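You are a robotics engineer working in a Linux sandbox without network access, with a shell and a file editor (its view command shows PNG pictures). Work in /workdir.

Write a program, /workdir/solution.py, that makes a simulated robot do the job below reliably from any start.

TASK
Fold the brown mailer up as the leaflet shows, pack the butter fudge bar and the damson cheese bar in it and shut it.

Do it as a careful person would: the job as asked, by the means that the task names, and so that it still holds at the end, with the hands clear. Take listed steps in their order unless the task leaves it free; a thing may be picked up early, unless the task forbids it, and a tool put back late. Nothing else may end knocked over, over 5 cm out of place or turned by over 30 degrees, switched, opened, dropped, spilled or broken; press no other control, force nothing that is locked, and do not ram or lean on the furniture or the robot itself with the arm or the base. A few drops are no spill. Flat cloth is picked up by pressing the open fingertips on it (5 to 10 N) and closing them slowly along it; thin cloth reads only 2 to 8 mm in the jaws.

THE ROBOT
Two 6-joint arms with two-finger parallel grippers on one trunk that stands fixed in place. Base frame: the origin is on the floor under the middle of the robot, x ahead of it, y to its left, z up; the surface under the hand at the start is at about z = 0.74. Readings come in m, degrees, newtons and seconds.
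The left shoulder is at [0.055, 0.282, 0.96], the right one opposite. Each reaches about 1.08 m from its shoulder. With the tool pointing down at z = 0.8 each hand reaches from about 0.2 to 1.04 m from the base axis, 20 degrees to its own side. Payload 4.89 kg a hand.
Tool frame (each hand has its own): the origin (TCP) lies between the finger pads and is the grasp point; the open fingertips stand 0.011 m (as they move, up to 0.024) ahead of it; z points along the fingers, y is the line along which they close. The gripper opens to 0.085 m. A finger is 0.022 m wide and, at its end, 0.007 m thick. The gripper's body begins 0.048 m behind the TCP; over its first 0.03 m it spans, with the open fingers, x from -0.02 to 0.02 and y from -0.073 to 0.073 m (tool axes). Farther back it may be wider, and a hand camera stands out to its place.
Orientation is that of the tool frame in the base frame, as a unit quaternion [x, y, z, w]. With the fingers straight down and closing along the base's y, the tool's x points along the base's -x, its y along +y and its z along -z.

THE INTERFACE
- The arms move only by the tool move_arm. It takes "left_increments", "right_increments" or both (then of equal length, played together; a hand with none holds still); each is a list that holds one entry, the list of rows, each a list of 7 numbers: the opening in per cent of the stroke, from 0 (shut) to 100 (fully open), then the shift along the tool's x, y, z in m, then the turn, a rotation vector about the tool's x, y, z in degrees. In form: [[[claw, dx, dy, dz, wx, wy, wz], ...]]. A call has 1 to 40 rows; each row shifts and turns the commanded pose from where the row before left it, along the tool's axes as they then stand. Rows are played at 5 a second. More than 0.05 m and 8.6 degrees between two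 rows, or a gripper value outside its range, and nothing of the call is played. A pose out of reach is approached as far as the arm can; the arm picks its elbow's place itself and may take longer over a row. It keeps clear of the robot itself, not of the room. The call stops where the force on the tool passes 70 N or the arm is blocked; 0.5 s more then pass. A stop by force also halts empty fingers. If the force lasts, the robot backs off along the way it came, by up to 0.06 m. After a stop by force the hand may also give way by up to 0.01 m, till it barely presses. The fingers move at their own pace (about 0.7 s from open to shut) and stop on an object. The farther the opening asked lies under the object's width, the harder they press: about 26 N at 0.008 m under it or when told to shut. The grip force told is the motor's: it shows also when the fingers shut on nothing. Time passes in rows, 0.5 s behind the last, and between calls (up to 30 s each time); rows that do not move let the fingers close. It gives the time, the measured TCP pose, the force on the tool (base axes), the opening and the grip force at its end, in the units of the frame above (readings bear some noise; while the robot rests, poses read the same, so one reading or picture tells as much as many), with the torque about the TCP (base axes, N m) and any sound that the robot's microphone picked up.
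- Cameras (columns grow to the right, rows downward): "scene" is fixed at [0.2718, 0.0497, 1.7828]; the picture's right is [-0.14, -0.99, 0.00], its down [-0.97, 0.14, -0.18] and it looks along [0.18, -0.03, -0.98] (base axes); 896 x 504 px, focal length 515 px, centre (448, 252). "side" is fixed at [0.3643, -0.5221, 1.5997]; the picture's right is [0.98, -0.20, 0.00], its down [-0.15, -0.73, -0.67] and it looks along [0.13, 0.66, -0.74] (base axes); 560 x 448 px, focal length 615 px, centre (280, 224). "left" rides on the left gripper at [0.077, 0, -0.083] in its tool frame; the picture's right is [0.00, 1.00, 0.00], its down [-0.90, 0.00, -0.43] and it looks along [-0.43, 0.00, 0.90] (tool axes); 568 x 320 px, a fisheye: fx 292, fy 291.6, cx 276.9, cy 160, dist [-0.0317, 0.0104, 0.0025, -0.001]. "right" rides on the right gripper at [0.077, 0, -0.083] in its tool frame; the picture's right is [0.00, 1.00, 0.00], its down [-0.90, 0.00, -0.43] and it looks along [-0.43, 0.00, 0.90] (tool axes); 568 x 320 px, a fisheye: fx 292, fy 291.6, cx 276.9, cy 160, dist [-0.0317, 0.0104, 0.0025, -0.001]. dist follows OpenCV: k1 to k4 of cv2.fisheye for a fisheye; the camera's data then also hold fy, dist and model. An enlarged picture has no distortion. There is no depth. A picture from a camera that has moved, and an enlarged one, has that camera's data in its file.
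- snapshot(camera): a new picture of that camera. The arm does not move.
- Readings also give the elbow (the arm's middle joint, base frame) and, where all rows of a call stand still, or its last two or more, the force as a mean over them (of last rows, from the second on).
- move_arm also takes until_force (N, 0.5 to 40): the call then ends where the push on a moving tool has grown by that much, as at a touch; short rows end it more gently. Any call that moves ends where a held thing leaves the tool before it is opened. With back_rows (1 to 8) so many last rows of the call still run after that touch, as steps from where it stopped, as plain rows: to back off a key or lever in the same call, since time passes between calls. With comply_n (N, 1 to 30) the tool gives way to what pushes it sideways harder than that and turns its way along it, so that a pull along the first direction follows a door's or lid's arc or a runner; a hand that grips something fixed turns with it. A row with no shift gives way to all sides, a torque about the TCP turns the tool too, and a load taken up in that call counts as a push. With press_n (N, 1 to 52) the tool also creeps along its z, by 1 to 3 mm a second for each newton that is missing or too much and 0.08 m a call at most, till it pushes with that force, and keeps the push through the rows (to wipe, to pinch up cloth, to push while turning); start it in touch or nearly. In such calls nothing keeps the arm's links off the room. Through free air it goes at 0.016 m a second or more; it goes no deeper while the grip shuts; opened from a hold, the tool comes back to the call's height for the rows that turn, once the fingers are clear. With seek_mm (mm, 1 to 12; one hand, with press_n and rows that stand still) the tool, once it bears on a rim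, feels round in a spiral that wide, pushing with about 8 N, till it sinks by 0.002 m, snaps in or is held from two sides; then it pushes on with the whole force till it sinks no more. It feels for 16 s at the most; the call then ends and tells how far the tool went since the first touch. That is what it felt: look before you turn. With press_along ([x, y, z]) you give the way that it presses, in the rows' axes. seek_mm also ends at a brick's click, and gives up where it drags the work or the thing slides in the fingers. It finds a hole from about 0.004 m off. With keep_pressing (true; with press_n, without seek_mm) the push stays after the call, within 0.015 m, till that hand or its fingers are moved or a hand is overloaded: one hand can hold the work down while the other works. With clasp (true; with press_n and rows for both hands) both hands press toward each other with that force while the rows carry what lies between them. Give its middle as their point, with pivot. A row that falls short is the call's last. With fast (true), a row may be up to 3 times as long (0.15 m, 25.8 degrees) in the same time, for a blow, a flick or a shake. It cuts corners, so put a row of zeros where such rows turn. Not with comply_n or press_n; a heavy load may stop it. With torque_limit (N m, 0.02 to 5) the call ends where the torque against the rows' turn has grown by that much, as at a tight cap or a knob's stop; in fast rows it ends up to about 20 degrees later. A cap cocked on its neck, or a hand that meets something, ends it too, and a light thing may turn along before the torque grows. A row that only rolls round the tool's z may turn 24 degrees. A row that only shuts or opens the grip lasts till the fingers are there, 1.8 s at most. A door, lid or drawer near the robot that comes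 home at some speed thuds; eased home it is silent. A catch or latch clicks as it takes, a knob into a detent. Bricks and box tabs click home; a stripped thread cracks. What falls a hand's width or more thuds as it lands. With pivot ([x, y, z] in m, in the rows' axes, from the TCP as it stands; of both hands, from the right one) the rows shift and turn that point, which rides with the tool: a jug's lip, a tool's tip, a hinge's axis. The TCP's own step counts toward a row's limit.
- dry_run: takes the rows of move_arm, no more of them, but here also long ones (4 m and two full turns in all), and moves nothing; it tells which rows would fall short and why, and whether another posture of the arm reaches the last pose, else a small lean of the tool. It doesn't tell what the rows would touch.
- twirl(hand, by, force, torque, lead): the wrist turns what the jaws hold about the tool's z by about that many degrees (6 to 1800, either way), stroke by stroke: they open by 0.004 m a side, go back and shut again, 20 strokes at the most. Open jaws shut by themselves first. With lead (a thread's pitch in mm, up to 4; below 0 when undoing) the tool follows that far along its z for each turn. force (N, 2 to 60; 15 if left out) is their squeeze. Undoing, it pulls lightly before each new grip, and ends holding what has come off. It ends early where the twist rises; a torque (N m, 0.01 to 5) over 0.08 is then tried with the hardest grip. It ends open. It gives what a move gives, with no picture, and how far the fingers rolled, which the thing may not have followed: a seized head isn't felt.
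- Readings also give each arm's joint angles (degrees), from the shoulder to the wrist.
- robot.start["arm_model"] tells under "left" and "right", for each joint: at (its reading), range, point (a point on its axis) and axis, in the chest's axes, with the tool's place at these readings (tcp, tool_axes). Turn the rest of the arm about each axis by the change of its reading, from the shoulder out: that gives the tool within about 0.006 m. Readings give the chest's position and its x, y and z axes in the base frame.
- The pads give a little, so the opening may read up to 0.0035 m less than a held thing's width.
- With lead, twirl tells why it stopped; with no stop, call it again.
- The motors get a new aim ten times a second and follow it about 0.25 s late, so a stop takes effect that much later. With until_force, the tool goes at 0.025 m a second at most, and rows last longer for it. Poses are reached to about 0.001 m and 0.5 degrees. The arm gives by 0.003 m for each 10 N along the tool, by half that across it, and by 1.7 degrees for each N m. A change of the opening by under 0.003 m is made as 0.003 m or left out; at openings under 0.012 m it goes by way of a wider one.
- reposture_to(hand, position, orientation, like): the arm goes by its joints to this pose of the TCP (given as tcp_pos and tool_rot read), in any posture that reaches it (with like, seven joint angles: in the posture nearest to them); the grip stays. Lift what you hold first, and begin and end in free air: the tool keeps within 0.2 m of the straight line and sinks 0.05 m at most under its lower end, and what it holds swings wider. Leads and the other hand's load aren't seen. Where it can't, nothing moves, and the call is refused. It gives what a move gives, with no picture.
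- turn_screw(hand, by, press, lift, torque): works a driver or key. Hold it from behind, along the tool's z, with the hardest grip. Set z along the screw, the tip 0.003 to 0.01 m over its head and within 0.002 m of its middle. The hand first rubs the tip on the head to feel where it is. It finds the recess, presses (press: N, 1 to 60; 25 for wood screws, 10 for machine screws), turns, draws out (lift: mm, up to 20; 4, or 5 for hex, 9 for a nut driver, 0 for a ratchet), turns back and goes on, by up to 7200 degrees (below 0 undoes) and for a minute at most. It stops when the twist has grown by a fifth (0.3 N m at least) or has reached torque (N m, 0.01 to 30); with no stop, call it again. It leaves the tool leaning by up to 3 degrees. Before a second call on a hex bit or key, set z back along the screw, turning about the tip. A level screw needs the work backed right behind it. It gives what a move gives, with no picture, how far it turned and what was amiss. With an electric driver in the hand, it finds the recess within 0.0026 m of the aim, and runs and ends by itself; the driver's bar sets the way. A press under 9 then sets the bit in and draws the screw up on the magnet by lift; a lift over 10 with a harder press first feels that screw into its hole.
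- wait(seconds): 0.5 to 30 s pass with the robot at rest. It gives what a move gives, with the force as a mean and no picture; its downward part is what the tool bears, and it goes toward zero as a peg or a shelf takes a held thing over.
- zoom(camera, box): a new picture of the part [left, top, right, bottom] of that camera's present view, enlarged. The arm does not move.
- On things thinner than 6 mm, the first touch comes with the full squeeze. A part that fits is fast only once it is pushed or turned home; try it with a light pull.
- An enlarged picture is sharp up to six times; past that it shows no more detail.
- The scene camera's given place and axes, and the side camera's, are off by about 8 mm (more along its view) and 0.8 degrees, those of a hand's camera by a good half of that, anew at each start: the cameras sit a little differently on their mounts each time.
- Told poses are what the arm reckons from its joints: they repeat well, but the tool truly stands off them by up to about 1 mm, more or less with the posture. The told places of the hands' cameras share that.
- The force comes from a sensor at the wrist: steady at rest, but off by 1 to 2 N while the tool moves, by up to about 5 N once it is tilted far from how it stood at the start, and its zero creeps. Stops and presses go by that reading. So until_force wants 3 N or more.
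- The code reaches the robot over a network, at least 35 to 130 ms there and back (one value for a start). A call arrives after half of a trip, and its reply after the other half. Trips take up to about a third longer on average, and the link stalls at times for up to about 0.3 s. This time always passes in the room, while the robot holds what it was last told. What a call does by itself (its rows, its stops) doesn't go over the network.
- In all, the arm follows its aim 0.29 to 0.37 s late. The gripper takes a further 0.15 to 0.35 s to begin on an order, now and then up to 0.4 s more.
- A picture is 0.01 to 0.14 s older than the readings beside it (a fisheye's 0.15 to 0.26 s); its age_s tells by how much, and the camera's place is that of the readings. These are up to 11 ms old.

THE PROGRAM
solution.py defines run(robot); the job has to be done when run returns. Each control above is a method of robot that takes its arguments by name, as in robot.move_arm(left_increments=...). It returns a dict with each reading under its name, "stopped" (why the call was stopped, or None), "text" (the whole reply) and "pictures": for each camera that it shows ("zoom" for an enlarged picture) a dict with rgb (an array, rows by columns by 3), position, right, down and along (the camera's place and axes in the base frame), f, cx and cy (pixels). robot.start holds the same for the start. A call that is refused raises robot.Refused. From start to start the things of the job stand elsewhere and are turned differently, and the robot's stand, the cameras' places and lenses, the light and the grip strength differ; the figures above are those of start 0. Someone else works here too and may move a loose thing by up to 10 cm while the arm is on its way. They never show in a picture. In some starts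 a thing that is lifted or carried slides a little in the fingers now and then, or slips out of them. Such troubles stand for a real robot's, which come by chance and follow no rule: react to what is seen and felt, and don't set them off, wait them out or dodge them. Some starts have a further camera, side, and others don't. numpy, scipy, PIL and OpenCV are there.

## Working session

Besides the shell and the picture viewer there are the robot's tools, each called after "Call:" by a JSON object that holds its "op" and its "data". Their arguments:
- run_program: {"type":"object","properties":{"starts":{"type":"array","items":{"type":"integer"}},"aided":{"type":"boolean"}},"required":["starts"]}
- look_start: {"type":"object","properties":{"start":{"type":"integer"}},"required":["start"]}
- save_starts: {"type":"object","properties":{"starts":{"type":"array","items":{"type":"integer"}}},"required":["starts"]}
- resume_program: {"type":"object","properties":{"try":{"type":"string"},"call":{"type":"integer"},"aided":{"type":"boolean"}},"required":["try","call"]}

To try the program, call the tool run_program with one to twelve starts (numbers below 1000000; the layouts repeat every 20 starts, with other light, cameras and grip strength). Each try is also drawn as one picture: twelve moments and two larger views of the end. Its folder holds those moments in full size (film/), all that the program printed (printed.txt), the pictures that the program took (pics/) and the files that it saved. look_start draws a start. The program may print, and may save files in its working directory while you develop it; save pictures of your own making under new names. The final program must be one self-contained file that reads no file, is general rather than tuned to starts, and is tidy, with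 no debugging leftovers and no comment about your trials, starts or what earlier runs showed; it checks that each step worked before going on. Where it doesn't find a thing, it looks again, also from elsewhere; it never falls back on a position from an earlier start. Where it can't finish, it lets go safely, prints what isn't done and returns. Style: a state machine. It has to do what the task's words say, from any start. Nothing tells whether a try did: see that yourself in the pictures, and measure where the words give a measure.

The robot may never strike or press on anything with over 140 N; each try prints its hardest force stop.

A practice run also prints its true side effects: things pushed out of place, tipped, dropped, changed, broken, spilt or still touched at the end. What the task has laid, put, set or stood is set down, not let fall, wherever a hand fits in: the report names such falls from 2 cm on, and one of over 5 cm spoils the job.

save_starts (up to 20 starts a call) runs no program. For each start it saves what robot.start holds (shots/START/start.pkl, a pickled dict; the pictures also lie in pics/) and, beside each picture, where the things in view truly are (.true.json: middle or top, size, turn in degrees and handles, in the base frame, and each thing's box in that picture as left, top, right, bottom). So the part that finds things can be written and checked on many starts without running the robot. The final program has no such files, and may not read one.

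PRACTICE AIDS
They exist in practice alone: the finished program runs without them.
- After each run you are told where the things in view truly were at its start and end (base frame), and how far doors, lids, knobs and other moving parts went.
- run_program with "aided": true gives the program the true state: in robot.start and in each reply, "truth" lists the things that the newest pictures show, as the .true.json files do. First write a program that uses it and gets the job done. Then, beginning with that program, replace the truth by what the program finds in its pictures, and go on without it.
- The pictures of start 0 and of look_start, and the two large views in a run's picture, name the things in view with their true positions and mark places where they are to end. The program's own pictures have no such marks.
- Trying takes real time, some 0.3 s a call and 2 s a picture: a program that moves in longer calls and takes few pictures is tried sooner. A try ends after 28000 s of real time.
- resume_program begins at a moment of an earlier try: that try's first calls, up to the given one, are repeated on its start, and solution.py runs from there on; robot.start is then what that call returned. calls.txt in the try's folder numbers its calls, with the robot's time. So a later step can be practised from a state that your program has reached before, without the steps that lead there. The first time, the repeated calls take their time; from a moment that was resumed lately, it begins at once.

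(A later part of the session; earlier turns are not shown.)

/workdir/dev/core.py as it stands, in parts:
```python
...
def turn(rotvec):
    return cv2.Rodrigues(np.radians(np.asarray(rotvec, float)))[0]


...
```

```bash
cd /workdir && cat > sm.sh <<'EOF'
#!/bin/bash
# compact per-state summary of a run
cd /workdir; n=${1:-$(ls runs | tail -1 | cut -d_ -f1)}; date
for d in runs/${n}_start${2:-*}; do echo "#### $d"; grep -vE '^[0-9]+s |mounts|TEXT|^Not done' $d/log.txt | sed -E "s/ try0//; s/ call ([0-9]+) t=[0-9]+ cpu=[0-9]+/ #\1/; s/  fit#[0-9]+ (.) n[0-9] moved [-0-9.]+ err/ \1/; s/  gauge / /; s/ true /|/; s/[(']//g; s/, /,/g; s/\)//g" | cut -c1-170 | tr '\n' ';' | sed 's/;Could/\n  COULD/g; s/==//g'; echo; done
EOF
chmod +x sm.sh; ./sm.sh
```

```text
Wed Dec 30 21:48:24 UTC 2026
#### runs/031_start13
 survey #0; b -0.9,1.3,0.3;  edge 0.0 230.0 bars [0.9,2.7,2.0,0.5,-7.1,1.0];  box [381.7 -44.6] -58.7 unease 3.91 clear 32; lay out #10; b 0.6,-2.4,-0.0; b -0.4,-1.9,0.1; b -0.0,-2.8,-0.3; b -0.7,1.3,0.3; b -1.1,0.2,0.3; b -1.1,0.0,0.3; b -1.5,0.0,-0.5;  box [393.  -29.5] -88.5 unease 0.67 clear 15; raise front #42; b -1.5,0.0,-0.5
  COULD not raise the front wall: the pad missed the cards edge.; raise front try1 #55; b -0.8,1.0,-0.6; front 0|0.0; front 51|47.6; raise back #75; b -0.7,0.1,-0.4; back 60|58.6; set back #105; b -0.6,0.1,-0.5; back 89|88.6; set front #121; front 91|89.2; right ears #130; back 83|82.8; front 89|89.2; ear,1,1 83|83.2; ear,1,-1 -30|-31.9
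  COULD not fold the right ears in: an ear still stands out.; right ears try1 #143; b -0.6,0.6,-0.5; back 84|82.8; front 88|88.1; ear,1,1 83|83.2; ear,1,-1 -30|-31.9
  COULD not fold the right ears in: an ear still stands out.;
#### runs/031_start19
 survey #0; b -0.5,0.1,-0.6;  edge 0.0 330.0 bars [-1.3,-2.9,1.0,-2.4,3.8,-1.0];  box [ 521.4 -148.1] 23.4 unease 14.18 clear 89; lay out #10; b 0.9,0.3,-0.4; b -0.2,-0.6,-0.7; b 0.8,0.1,-0.5; b -0.5,-0.1,-0.7; b 0.3,0.2,-0.5; b -0.2,-0.2,-0.7; b -0.0,0.4,-0.7; b 0.0,0.1,-0.4; b 0.3,-0.0,-0.5; b -0.4,0.2,0.3; b -0.3,0.1,0.2; b 0.1,-0.3,-0.3;  box [486.7 -38.1] -84.3 unease 0.71 clear 54; raise front #64; b -0.1,-0.1,-0.3; front 53|48.4; raise back #84; b 0.3,0.4,-0.1; back 61|58.8; set back #114; b 1.2,-0.0,-0.5; back 90|89.4; set front #130; front 92|89.1; right ears #139; back 84|83.3; front 85|83.0; ear,1,1 83|82.8; ear,1,-1 83|83.0; left ears #148; b 1.2,-0.0,-0.3; back 83|82.6; front 85|83.7; ear,-1,1 83|86.2; ear,-1,-1 83|82.6; square #167; front 85|83.7; back 83|82.6; front 85|83.7; back 83|82.6; raise left #167; b 1.2,0.0,-0.3; outer,-1 38|39.5; lock left #187; outer,-1 95|89.6; raise right #197; b -1.0,-0.9,-0.0; outer,1 39|39.8; lock right #217
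  COULD not lock the right wall: the right hand was stopped: stopped in row 2 left hand: the force on the tool passed its limit at 70 N the readings are from after the stop; lock right try1 #225; b 0.2,-0.4,0.2; outer,1 91|50.0; pack fudge #250; b 0.6,-1.8,0.4; b 0.6,-1.7,0.4;  bared 73; b 0.9,-0.6,0.3;  bared 8; b 0.0,-1.1,-0.1; b 0.7,-0.3,0.0; b 1.2,-0.1,0.1; pack damson #290; b 0.7,-0.2,0.2; d -0.5,0.2,-0.2; d -0.1,-0.0,-0.2; d 0.1,0.1,-0.7; fold tuck #317; tuck 52|48.3; right wing #323; wing,1 69|69.6
  COULD not fold the lids right wing: a wing of the lid still stands out.; right wing try1 #336; b 1.1,0.2,-0.1; b 1.0,0.2,-0.0; wing,1 89|93.0; left wing #353; b 2.6,-1.3,-0.3; wing,-1 95|92.8; shut #371
  COULD not shut the lid: the lid met something on its way down.; shut try1 #379; b 13.6,-0.2,-0.0
  COULD not shut the lid: the lid met something on its way down.;
#### runs/031_start2
 survey #0; b 0.4,0.1,-0.1;  edge 0.005 279.0 bars [1.8,-0.8,0.0,-6.1,-1.5,2.0];  box [ 499.  -125.6] 65.9 unease 19.48 clear 32; lay out #10; b 0.7,-0.4,-1.4; b 0.3,-0.4,-0.6; b 0.5,-0.6,-0.7; b 0.5,0.1,-0.2; b -0.0,0.8,-0.7; b 0.2,1.1,-0.6; b -0.0,0.7,-0.6; b 0.3,0.8,-0.5; b 0.2,0.6,-0.1; b 0.7,1.0,-0.0; b 0.0,0.6,-0.6; b -0.2,0.4,-0.5; b -1.5,0.2,-0.1; b -1.4,0.1,-0.0; b -1.1,0.4,0.3; b -0.9,0.1,0.4; b -1.2,0.4,0.3
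  COULD not lay the blank out: the blank does not come to lie square.; lay out try1 #91;  box [456.4 -34.8] -85.7 unease 0.54 clear 27; raise front #91; b -1.2,0.6,0.3; front 51|48.5; raise back #111; b -1.0,0.2,-0.4; back 61|58.6; set back #141; b -0.5,0.1,0.2; back 91|90.3; set front #157; front 92|89.7; right ears #166; back 84|83.8; front 85|84.0; ear,1,1 83|83.0; ear,1,-1 83|83.9; left ears #175; b -0.5,0.8,0.2; back 85|83.7; front 86|84.4; ear,-1,1 83|85.5; ear,-1,-1 83|82.6; square #194; front 86|84.4; back 85|83.7; front 86|84.4; back 85|83.7; raise left #194; b -0.5,-0.1,0.2; outer,-1 40|40.3; lock left #214; outer,-1 90|89.6; raise right #226; b -1.4,0.3,0.1; outer,1 39|40.1; lock right #246; outer,1 80|89.6; pack fudge #263; b -0.2,0.6,-0.4; b 0.3,-1.0,-0.6; b -0.2,-1.0,0.0; b -1.3,-0.6,-0.9; pack damson #291; b -0.5,0.3,-0.3; d -1.2,0.2,-0.6; d -0.2,0.5,-0.6; d 0.6,1.1,-0.7; fold tuck #318; tuck 52|48.4; right wing #324; wing,1 87|91.8; left wing #331; b -0.9,0.8,-0.5; wing,-1 92|92.2; shut #349
  COULD not shut the lid: the lid met something on its way down.; shut try1 #357; b -1.5,0.1,-0.6; b -1.0,-0.9,0.1; lid 90|90.4;The mailer is folded,packed and shut.;
#### runs/031_start6
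 survey #0; b -0.1,-0.0,-0.3;  edge -0.0 430.0 bars [1.1,-7.0,0.0,5.1,0.6,1.0];  box [554.1 -70.9] -118.3 unease 11.42 clear 62; lay out #14; d 0.6,-1.0,0.2; d 0.3,-1.3,0.2; d 0.5,-0.5,-0.3; b -0.1,0.0,-0.3; b 0.2,0.3,-0.1; b 0.1,-0.3,-0.1; b -0.7,0.7,0.0; b -0.7,0.3,0.1; b -0.7,1.1,-0.5;  box [525.2 -36.4] -96.5 unease 0.81 clear 87; raise front #55; b -0.3,1.1,-0.5; front 52|48.5; raise back #76; b -0.4,1.0,-0.2; back 61|59.1; set back #106; b 0.4,0.8,-0.2; back 91|90.6; set front #122; front 92|89.9; right ears #131; back 85|84.5; front 86|84.2; ear,1,1 83|82.7; ear,1,-1 83|83.1; left ears #140; b 0.9,0.8,-0.1; back 85|84.4; front 86|85.3; ear,-1,1 83|83.9; ear,-1,-1 83|82.5; square #159; front 86|85.3; back 85|84.4; front 86|85.3; back 85|84.4; raise left #159; b 0.6,0.9,-0.1; outer,-1 39|39.2; lock left #179; outer,-1 90|89.6; raise right #189; b -0.6,0.2,-0.1; outer,1 38|38.2; lock right #209; outer,1 83|89.6; pack fudge #219; b 0.9,-0.2,0.0; b 1.1,0.7,0.5; b 1.4,0.0,0.2; b 1.9,-0.8,0.3; pack damson #247; b 0.6,0.4,0.1; d 0.6,-0.7,-0.3; d None; d -0.1,-0.5,0.2; d 0.4,-0.9,-0.5; fold tuck #278; tuck 52|50.3; right wing #284; wing,1 89|91.3; left wing #291; b 0.7,-0.1,0.6; wing,-1 91|91.0; shut #309; b 0.5,-0.4,-0.1; lid 90|91.0;The mailer is folded,packed and shut.;
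```

View /workdir/runs/031_start6/film.png

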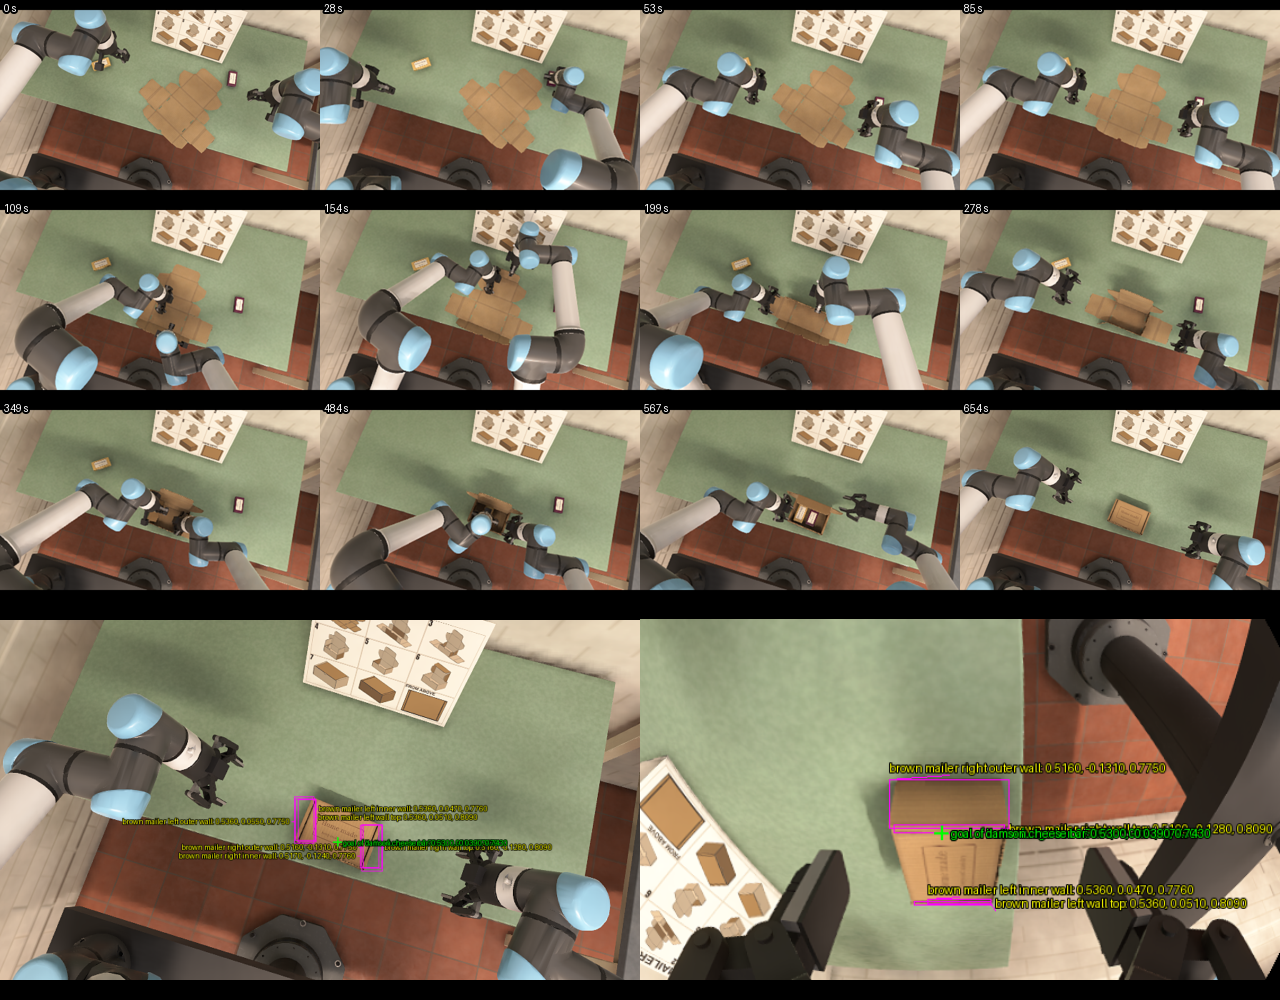

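```bash
cd /workdir; cat > seg.sh <<'EOF'
#!/bin/bash
# seg.sh 031_start13 'raise front try0' [width] : log lines of one state
awk -v s="== $2" 'index($0,"== ")==1{p=index($0,s)==1} p' /workdir/runs/$1/log.txt | sed -E 's/TEXT.*allow a turn[^\/]*\/[^\/]*\//TEXT/; s/\(the readings.*measured one//' | cut -c1-${3:-170}
EOF
chmod +x seg.sh; ./seg.sh 031_start13 'raise front try0' | tail -7; ./seg.sh 031_start13 'right ears try0' 260; echo; ./seg.sh 031_start19 'lock right' 200
```

```text
71s [lF48] r(29,-114,9) o40 |  @1,-0,1 y1 
72s [lF48] r(30,-114,3) o40 STOP touch |  @1,-0,1 y1 
74s [lF47] r(29,-97,5) e-0,-3,4 F-0.1,-6.3,8.8 o41 |  @1,-0,1 y1 
Could not raise the front wall: the pad missed the card's edge.
78s [lF48] r(30,-108,98) o55 |  @1,-0,1 y1 
79s [lF47] r(30,-108,250) e1,-2,0 o55 |  @1,-0,1 y1 
81s l(-65,68,108) o85 |  @0,-1,2 y1 
== right ears try0 call 130 t=224 cpu=9
228s [lF41] r(151,135,33) F-0.6,-0.8,-1.0 | BW88 LBE-28 LFE-32 RBE-28 @1,-0,2 y1 
234s [lF41] r(53,32,12) F-0.1,-1.6,0.7 | BW84 FW89 LBE-28 LFE-32 RBE159 RFE-32 @1,-0,2 y1 
237s [lF40] r(199,13,90) | LBE-28 LFE-32 RBE83 RFE-32 @1,-0,2 y1 
   TEXT right hand out of reach, approached as far as the arm can: row 4 (row 4: the arm would meet the robot's body; short by 0.012 m and 1.0 degrees) / right joints allow a turn about the tool's z of: [0.0, 0.0]
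239s [lF41] r(236,-100,154) | BW83 FW89 LBE-28 LFE-32 RFE-32 @1,-0,2 y1 
   TEXT right hand out of reach, approached as far as the arm can: row 1 (row 1: the arm would meet the robot's body; short by 0.011 m and 0.0 degrees) / right joints allow a turn about the tool's z of: [0.0, 0.0]
240s [lF41] r(235,-100,154) | BW83 FW89 LBE-28 LFE-32 RFE-32 @1,-0,2 y1 
246s [lF41] r(179,-31,106) | LBE-28 LFE-32 RBE83 RFE-32 @1,-0,2 y1 
247s [lF40] r(230,-20,170) | BW83 FW89 LBE-28 LFE-32 RFE-32 @1,-0,2 y1 
250s [lF41] r(255,-10,215) o85 | BW83 FW89 LBE-28 LFE-32 @1,-0,2 y1 
  gauge back 83 true 82.8
  gauge front 89 true 89.2
  gauge ('ear', 1, 1) 83 true 83.2
  gauge ('ear', 1, -1) -30 true -31.9
Could not fold the right ears in: an ear still stands out.
253s [lF41] r(289,-11,298) F-0.7,-0.4,-1.2 o85 | BW83 FW89 LBE-28 LFE-32 RBE83 TF2 @1,-0,2 y1 
254s [lF41] r(289,-11,298) o85 | BW83 FW89 LBE-28 LFE-32 RBE83 TF2 @1,-0,2 y1 
256s [lF40] r(255,-11,215) o85 | BW83 FW89 LBE-28 LFE-32 @1,-0,2 y1 
257s l(-231,-2,108) o85 | LBE-28 LFE-32 RBE83 RFE-32 @1,-0,2 y1 

== lock right try0 call 217 t=430 cpu=18
436s [lF37] r(106,-6,110) F1.0,0.9,0.5 o62 | BW88 FW87 LBE90 LFE90 LIW99 LOW90 LWT80 RFE90 RIW28 ROW90 RWT9 @1,1,1 y0 
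439s [lF37] r(75,-6,61) F0.0,0.1,1.9 o60 | BW88 FW87 LBE90 LFE90 LIW99 LOW90 LWT80 RBE90 RFE90 RIW39 ROW90 RWT66 @1,1,1 y0 
   TEXT stopped in row 2 (left hand): the force on the tool passed its limit at 70 N 
442s [lF5] r(88,-6,29) F4.6,-1.2,5.4 o22 STOP stopped in row 2 (left hand): the force on the tool passed its limit at 70 N (the readings are from after the stop); the commanded pose is now the mea | B
   TEXT stopped in row 2 (left hand): the force on the tool passed its limit at 70 N 
442s [lF5] r(88,-6,29) F4.6,-1.2,5.4 o22 STOP stopped in row 2 (left hand): the force on the tool passed its limit at 70 N (the readings are from after the stop); the commanded pose is now the mea | B
Could not lock the right wall: the right hand was stopped: stopped in row 2 (left hand): the force on the tool passed its limit at 70 N .
446s [lF4] r(87,-6,119) o36 | BW88 FW88 LBE90 LFE90 LIW99 LOW90 LWT80 RFE85 RIW34 RWT54 @4,2,1 y0 
448s [lF4] r(87,-6,250) o36 | BW88 FW88 LBE90 LFE90 LIW99 LOW90 LWT80 RBE85 RFE85 TF2 @4,2,1 y0 
451s [lF4] r(255,-9,215) F0.0,1.3,0.0 o85 | BW88 FW88 LBE90 LFE90 LIW99 LOW90 LWT80 RBE85 RFE85 ROW50 @4,2,1 y0 
453s l(-69,-10,108) | BW88 FW88 LBE90 LFE90 LIW99 LOW90 LWT80 RIW34 TF2 @4,2,1 y0 
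== lock right try1 call 225 t=453 cpu=18
455s l(-256,-10,213) e-1,0,-2 o85 r(255,-9,215) F0.2,1.5,0.1 o85 | LBE90 LFE90 LIW99 LOW90 LWT80 RBE85 RFE85 RIW34 ROW50 RWT54 @4,2,1 y0 
  fit#228 b n2 moved 5.0 err 0.2,-0.4,0.2
458s l(-71,-12,101) | BW88 FW88 LBE90 LFE90 LIW99 LOW90 LWT80 RFE85 TF2 @-0,0,1 y-0 
460s l(-35,-12,17) | BW88 FW88 LBE90 LFE90 LIW99 LOW90 LWT80 RBE85 RFE85 ROW50 @-0,0,1 y-0 
461s l(-35,-12,7) STOP touch | BW88 FW88 LBE90 LFE90 LIW99 LOW90 LWT80 RBE85 RFE85 ROW50 @-0,0,1 y-0 
464s l(-35,-12,6) e-1,-3,14 F-3.2,-7.2,34.8 | BW88 FW88 LBE90 LFE90 LIW99 LOW90 LWT80 RBE85 RFE85 ROW50 @-0,0,1 y-0 
467s [lF35] r(104,-7,88) o85 | FW88 LBE90 LFE90 LIW99 LOW90 LWT80 RBE85 RFE85 RIW34 ROW50 RWT54 @-0,0,1 y-0 
470s [lF35] r(69,-6,49) F0.7,2.0,-2.3 o64 | BW88 FW88 LBE90 LFE90 LIW99 LOW90 LWT80 RBE89 RFE89 RIW52 ROW86 RWT24 @-0,0,1 y-0 
473s [lF35] r(93,-6,36) o65 | BW88 FW88 LBE90 LFE90 LIW99 LOW90 LWT80 RBE87 RFE87 RIW72 ROW65 RWT30 @-0,0,1 y-0 
474s [lF34] r(98,16,38) e3,2,8 F11.5,6.0,20.5 o68 | BW88 FW87 LBE90 LFE90 LIW99 LOW90 LWT80 RBE86 RFE86 RIW82 ROW57 RWT36 @-0,0,1 y1 
476s [lF36] r(101,16,38) e-4,4,8 F-9.4,10.1,19.4 o67 | BW88 FW87 LBE90 LFE90 LIW99 LOW90 LWT80 RBE86 RFE85 RIW84 ROW53 RWT35 @-0,0,1 y1 
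479s [lF35] r(101,18,32) e-6,6,24 F-14.1,15.7,60.8 o71 | BW88 FW87 LBE90 LFE90 LIW99 LOW90 LWT80 RBE86 RFE85 RIW88 ROW53 RWT31 @-0,0,1 y1 
480s [lF36] r(97,18,34) e2,4,3 F8.0,13.3,12.2 o71 | BW88 FW87 LBE90 LFE90 LIW99 LOW90 LWT80 RBE86 RFE86 RIW83 ROW58 RWT34 @-0,0,1 y-0 
482s [lF36] r(103,17,34) e-5,4,5 F-13.6,9.0,12.1 o70 | BW88 FW87 LBE90 LFE90 LIW99 LOW90 LWT80 RBE86 RFE85 RIW85 ROW53 RWT34 @2,-1,1 y-0 
485s [lF34] r(103,17,31) e-7,3,23 F-18.7,8.1,57.2 o71 | BW88 FW87 LBE90 LFE90 LIW99 LOW90 LWT80 RBE86 RFE85 RIW87 ROW53 RWT33 @2,-1,1 y-0 
486s [lF36] r(97,18,34) e2,4,3 F10.9,14.6,17.3 o71 | BW88 FW87 LBE90 LFE90 LIW99 LOW90 LWT80 RBE86 RFE86 RIW79 ROW60 RWT37 @2,-1,1 y-0 
488s [lF35] r(101,17,33) e-3,5,6 F-8.6,12.5,14.3 o71 | BW88 FW87 LBE90 LFE90 LIW99 LOW90 LWT80 RBE86 RFE85 RIW84 ROW56 RWT34 @2,-1,1 y-1 
491s [lF34] r(101,16,31) e-4,4,25 F-10.6,9.0,63.7 o73 | BW88 FW87 LBE90 LFE90 LIW99 LOW90 LWT80 RBE86 RFE85 RIW89 ROW56 RWT29 @2,-1,1 y-1 
494s [lF36] r(123,-10,140) o26 | BW88 FW87 LBE90 LFE90 LIW99 LOW90 LWT80 RFE84 RIW46 RWT39 @3,-5,1 y-4 
494s [lF36] r(123,-10,140) o26 | BW88 FW87 LBE90 LFE90 LIW99 LOW90 LWT80 RFE84 RIW46 RWT39 @3,-5,1 y-4 
497s [lF37] r(255,-10,215) o85 | BW88 FW87 LBE90 LFE90 LIW99 LOW90 LWT80 RBE86 RFE84 ROW50 @3,-5,1 y-4 
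  gauge ('outer', 1) 91 true 50.0
```

```bash
cd /workdir && wc -l dev/core.py dev/see.py dev/job.py dev/w.py dev/dbg.py && cat dev/core.py
```

```text
  168 dev/core.py
  338 dev/see.py
  809 dev/job.py
   76 dev/w.py
   45 dev/dbg.py
 1436 total
import collections
import contextlib
import re

import cv2
import numpy as np
from scipy import ndimage, optimize
from scipy.spatial.transform import Rotation

# Lengths are in millimetres, angles in degrees and forces in newtons.
TABLE = 740.0
STROKE = 85.0
STIFFNESS = 2.5
LEFT, RIGHT = -1, 1
NAME = {LEFT: "left", RIGHT: "right"}
UP = np.array([0.0, 0.0, 1.0])

Pose = collections.namedtuple("Pose", "pos rot gap")


class Failed(Exception):
    """A step did not do what it should."""


def sin(angle):
    return np.sin(np.radians(angle))


def cos(angle):
    return np.cos(np.radians(angle))


def wrap(angle):
    return (angle + 180.0) % 360.0 - 180.0


def norm(vector):
    return float(np.linalg.norm(vector))


def turn(rotvec):
    return cv2.Rodrigues(np.radians(np.asarray(rotvec, float)))[0]


def turn_between(a, b):
    return np.degrees(Rotation.from_matrix(a.T @ b).as_rotvec())


def sweep(first, last, step):
    return np.linspace(first, last, int(np.ceil(abs(last - first) / step)) + 1)


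def tool(camera, lean=(0, 0)):
    """Fingers down, the camera side facing a heading, the body leaning toward the two level axes."""
    x = np.array([cos(camera), sin(camera), 0.0])
    return turn([-lean[1], lean[0], 0]) @ np.column_stack([x, np.cross(-UP, x), -UP])


def finger_reach(gap):
    """How far the fingertips stand ahead of the TCP at this opening."""
    return 57.2 * np.sqrt(1 - ((gap / 2 - 5.6) / 57.5) ** 2) - 33.5


class Frame:
    """A level frame on the table."""

    def __init__(self, x, y, yaw, z=TABLE):
        self.origin = np.array([x, y, z], float)
        self.yaw = float(yaw)
        self.axes = turn([0, 0, yaw])

    def world(self, point):
        return self.origin + np.asarray(point, float) @ self.axes.T

    def local(self, point):
        return (np.asarray(point, float) - self.origin) @ self.axes

    def pose(self, point, rot, gap=0.0, offset=(0, 0, 0)):
        """The pose that puts the spot at `offset` (tool axes) from between the fingertips on `point`."""
        rot = self.axes @ rot
        return Pose(self.world(point) - rot @ (np.add(offset, UP * finger_reach(gap))), rot, gap)


class Rig:
    """Turns lists of poses into rows and keeps track of the commanded pose of each hand."""

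    def __init__(self, robot):
        self.robot = robot
        self.reply = robot.start
        self.clicks = 0
        self.aim = {hand: self.measured(hand) for hand in NAME}

    def reading(self, hand, name):
        return np.array(self.reply[f"{NAME[hand]}_{name}"], float)

    def measured(self, hand):
        rot = Rotation.from_quat(self.reading(hand, "tool_rot")).as_matrix()
        return Pose(self.reading(hand, "tcp_pos") * 1000, rot, float(self.reading(hand, "opening")) * 1000)

    def tip(self, hand):
        pose = self.measured(hand)
        return pose.pos + pose.rot[:, 2] * finger_reach(pose.gap)

    def force(self, hand):
        return self.reading(hand, "contact_force")

    def shifted(self, hand, shift, gap=None):
        pose = self.aim[hand]
        return Pose(pose.pos + shift, pose.rot, pose.gap if gap is None else gap)

    def rows(self, paths, step):
        """The rows that play the paths leg by leg together, and the leg that each row belongs to."""
        rows, legs = {hand: [] for hand in paths}, []
        for leg in range(max(map(len, paths.values()))):
            goals = {hand: path[min(leg, len(path) - 1)] for hand, path in paths.items()}
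            turns = {hand: turn_between(self.aim[hand].rot, goal.rot) for hand, goal in goals.items()}
            count = max(max(norm(goal.pos - self.aim[hand].pos) / step, norm(turns[hand]) / 8.4, 1)
                        for hand, goal in goals.items())
            count = int(np.ceil(count))
            legs += [leg] * count
            for hand, goal in goals.items():
                rot, spin = self.aim[hand].rot, turns[hand] / count
                shift = (goal.pos - self.aim[hand].pos) / count / 1000
                claw = float(np.clip(goal.gap / STROKE * 100, 0, 100))
                for _ in range(count):
                    rows[hand].append([claw, *(rot.T @ shift).tolist(), *spin.tolist()])
                    rot = rot @ turn(spin)
                self.aim[hand] = goal
        return rows, legs

    def resync(self, pressed):
        """Where a call has changed a commanded pose, reckon it from the measured pose and the force."""
        for hand in NAME:
            now, aim, load = self.measured(hand), self.aim[hand], self.force(hand)
            twist = 1.2 + 2.5 * norm(self.reading(hand, "ft_torque"))
            if self.reply["stopped"] or norm(turn_between(now.rot, aim.rot)) > twist:
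                aim = now._replace(gap=aim.gap)
            loaded = now.pos - load / STIFFNESS
            if norm(loaded - aim.pos) > 2.2 + 0.15 * norm(load) or hand in pressed:
                aim = aim._replace(pos=loaded)
            self.aim[hand] = aim

    def move(self, paths, step=35.0, **options):
        """Play each hand's list of poses. Returns why it stopped, or None."""
        rows, legs = self.rows(paths, step)
        for first in range(0, len(legs), 40):
            calls = {f"{NAME[hand]}_increments": [rows[hand][first:first + 40]] for hand in rows}
            self.reply = self.robot.move_arm(**calls, **options)
            self.clicks += str(self.reply.get("heard", "")).count("click")
            if self.reply["stopped"]:
                break
        self.resync(paths if "press_n" in options else ())
        stop = self.reply["stopped"]
        if stop and "left the tool" in stop:
            # Card that slides off the fingers ends a call; the rest of the path is still wanted.
            row = re.search(r"row (\d+)", stop)
            leg = legs[min(first + (int(row.group(1)) - 1 if row else 0), len(legs) - 1)]
            return self.move({hand: path[min(leg, len(path) - 1):] for hand, path in paths.items()}, step, **options)
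        return stop

    def press(self, hand, path, direction, force, **options):
        """Play the path while the hand pushes along `direction` with this force."""
        along = (self.aim[hand].rot.T @ direction).tolist()
        return self.move({hand: path}, press_n=float(force), press_along=along, **options)

    def touch(self, hand, shift, force=4.0):
        """Creep along `shift` until something is felt."""
        return self.move({hand: [self.shifted(hand, shift)]}, step=3.0, until_force=force)
```

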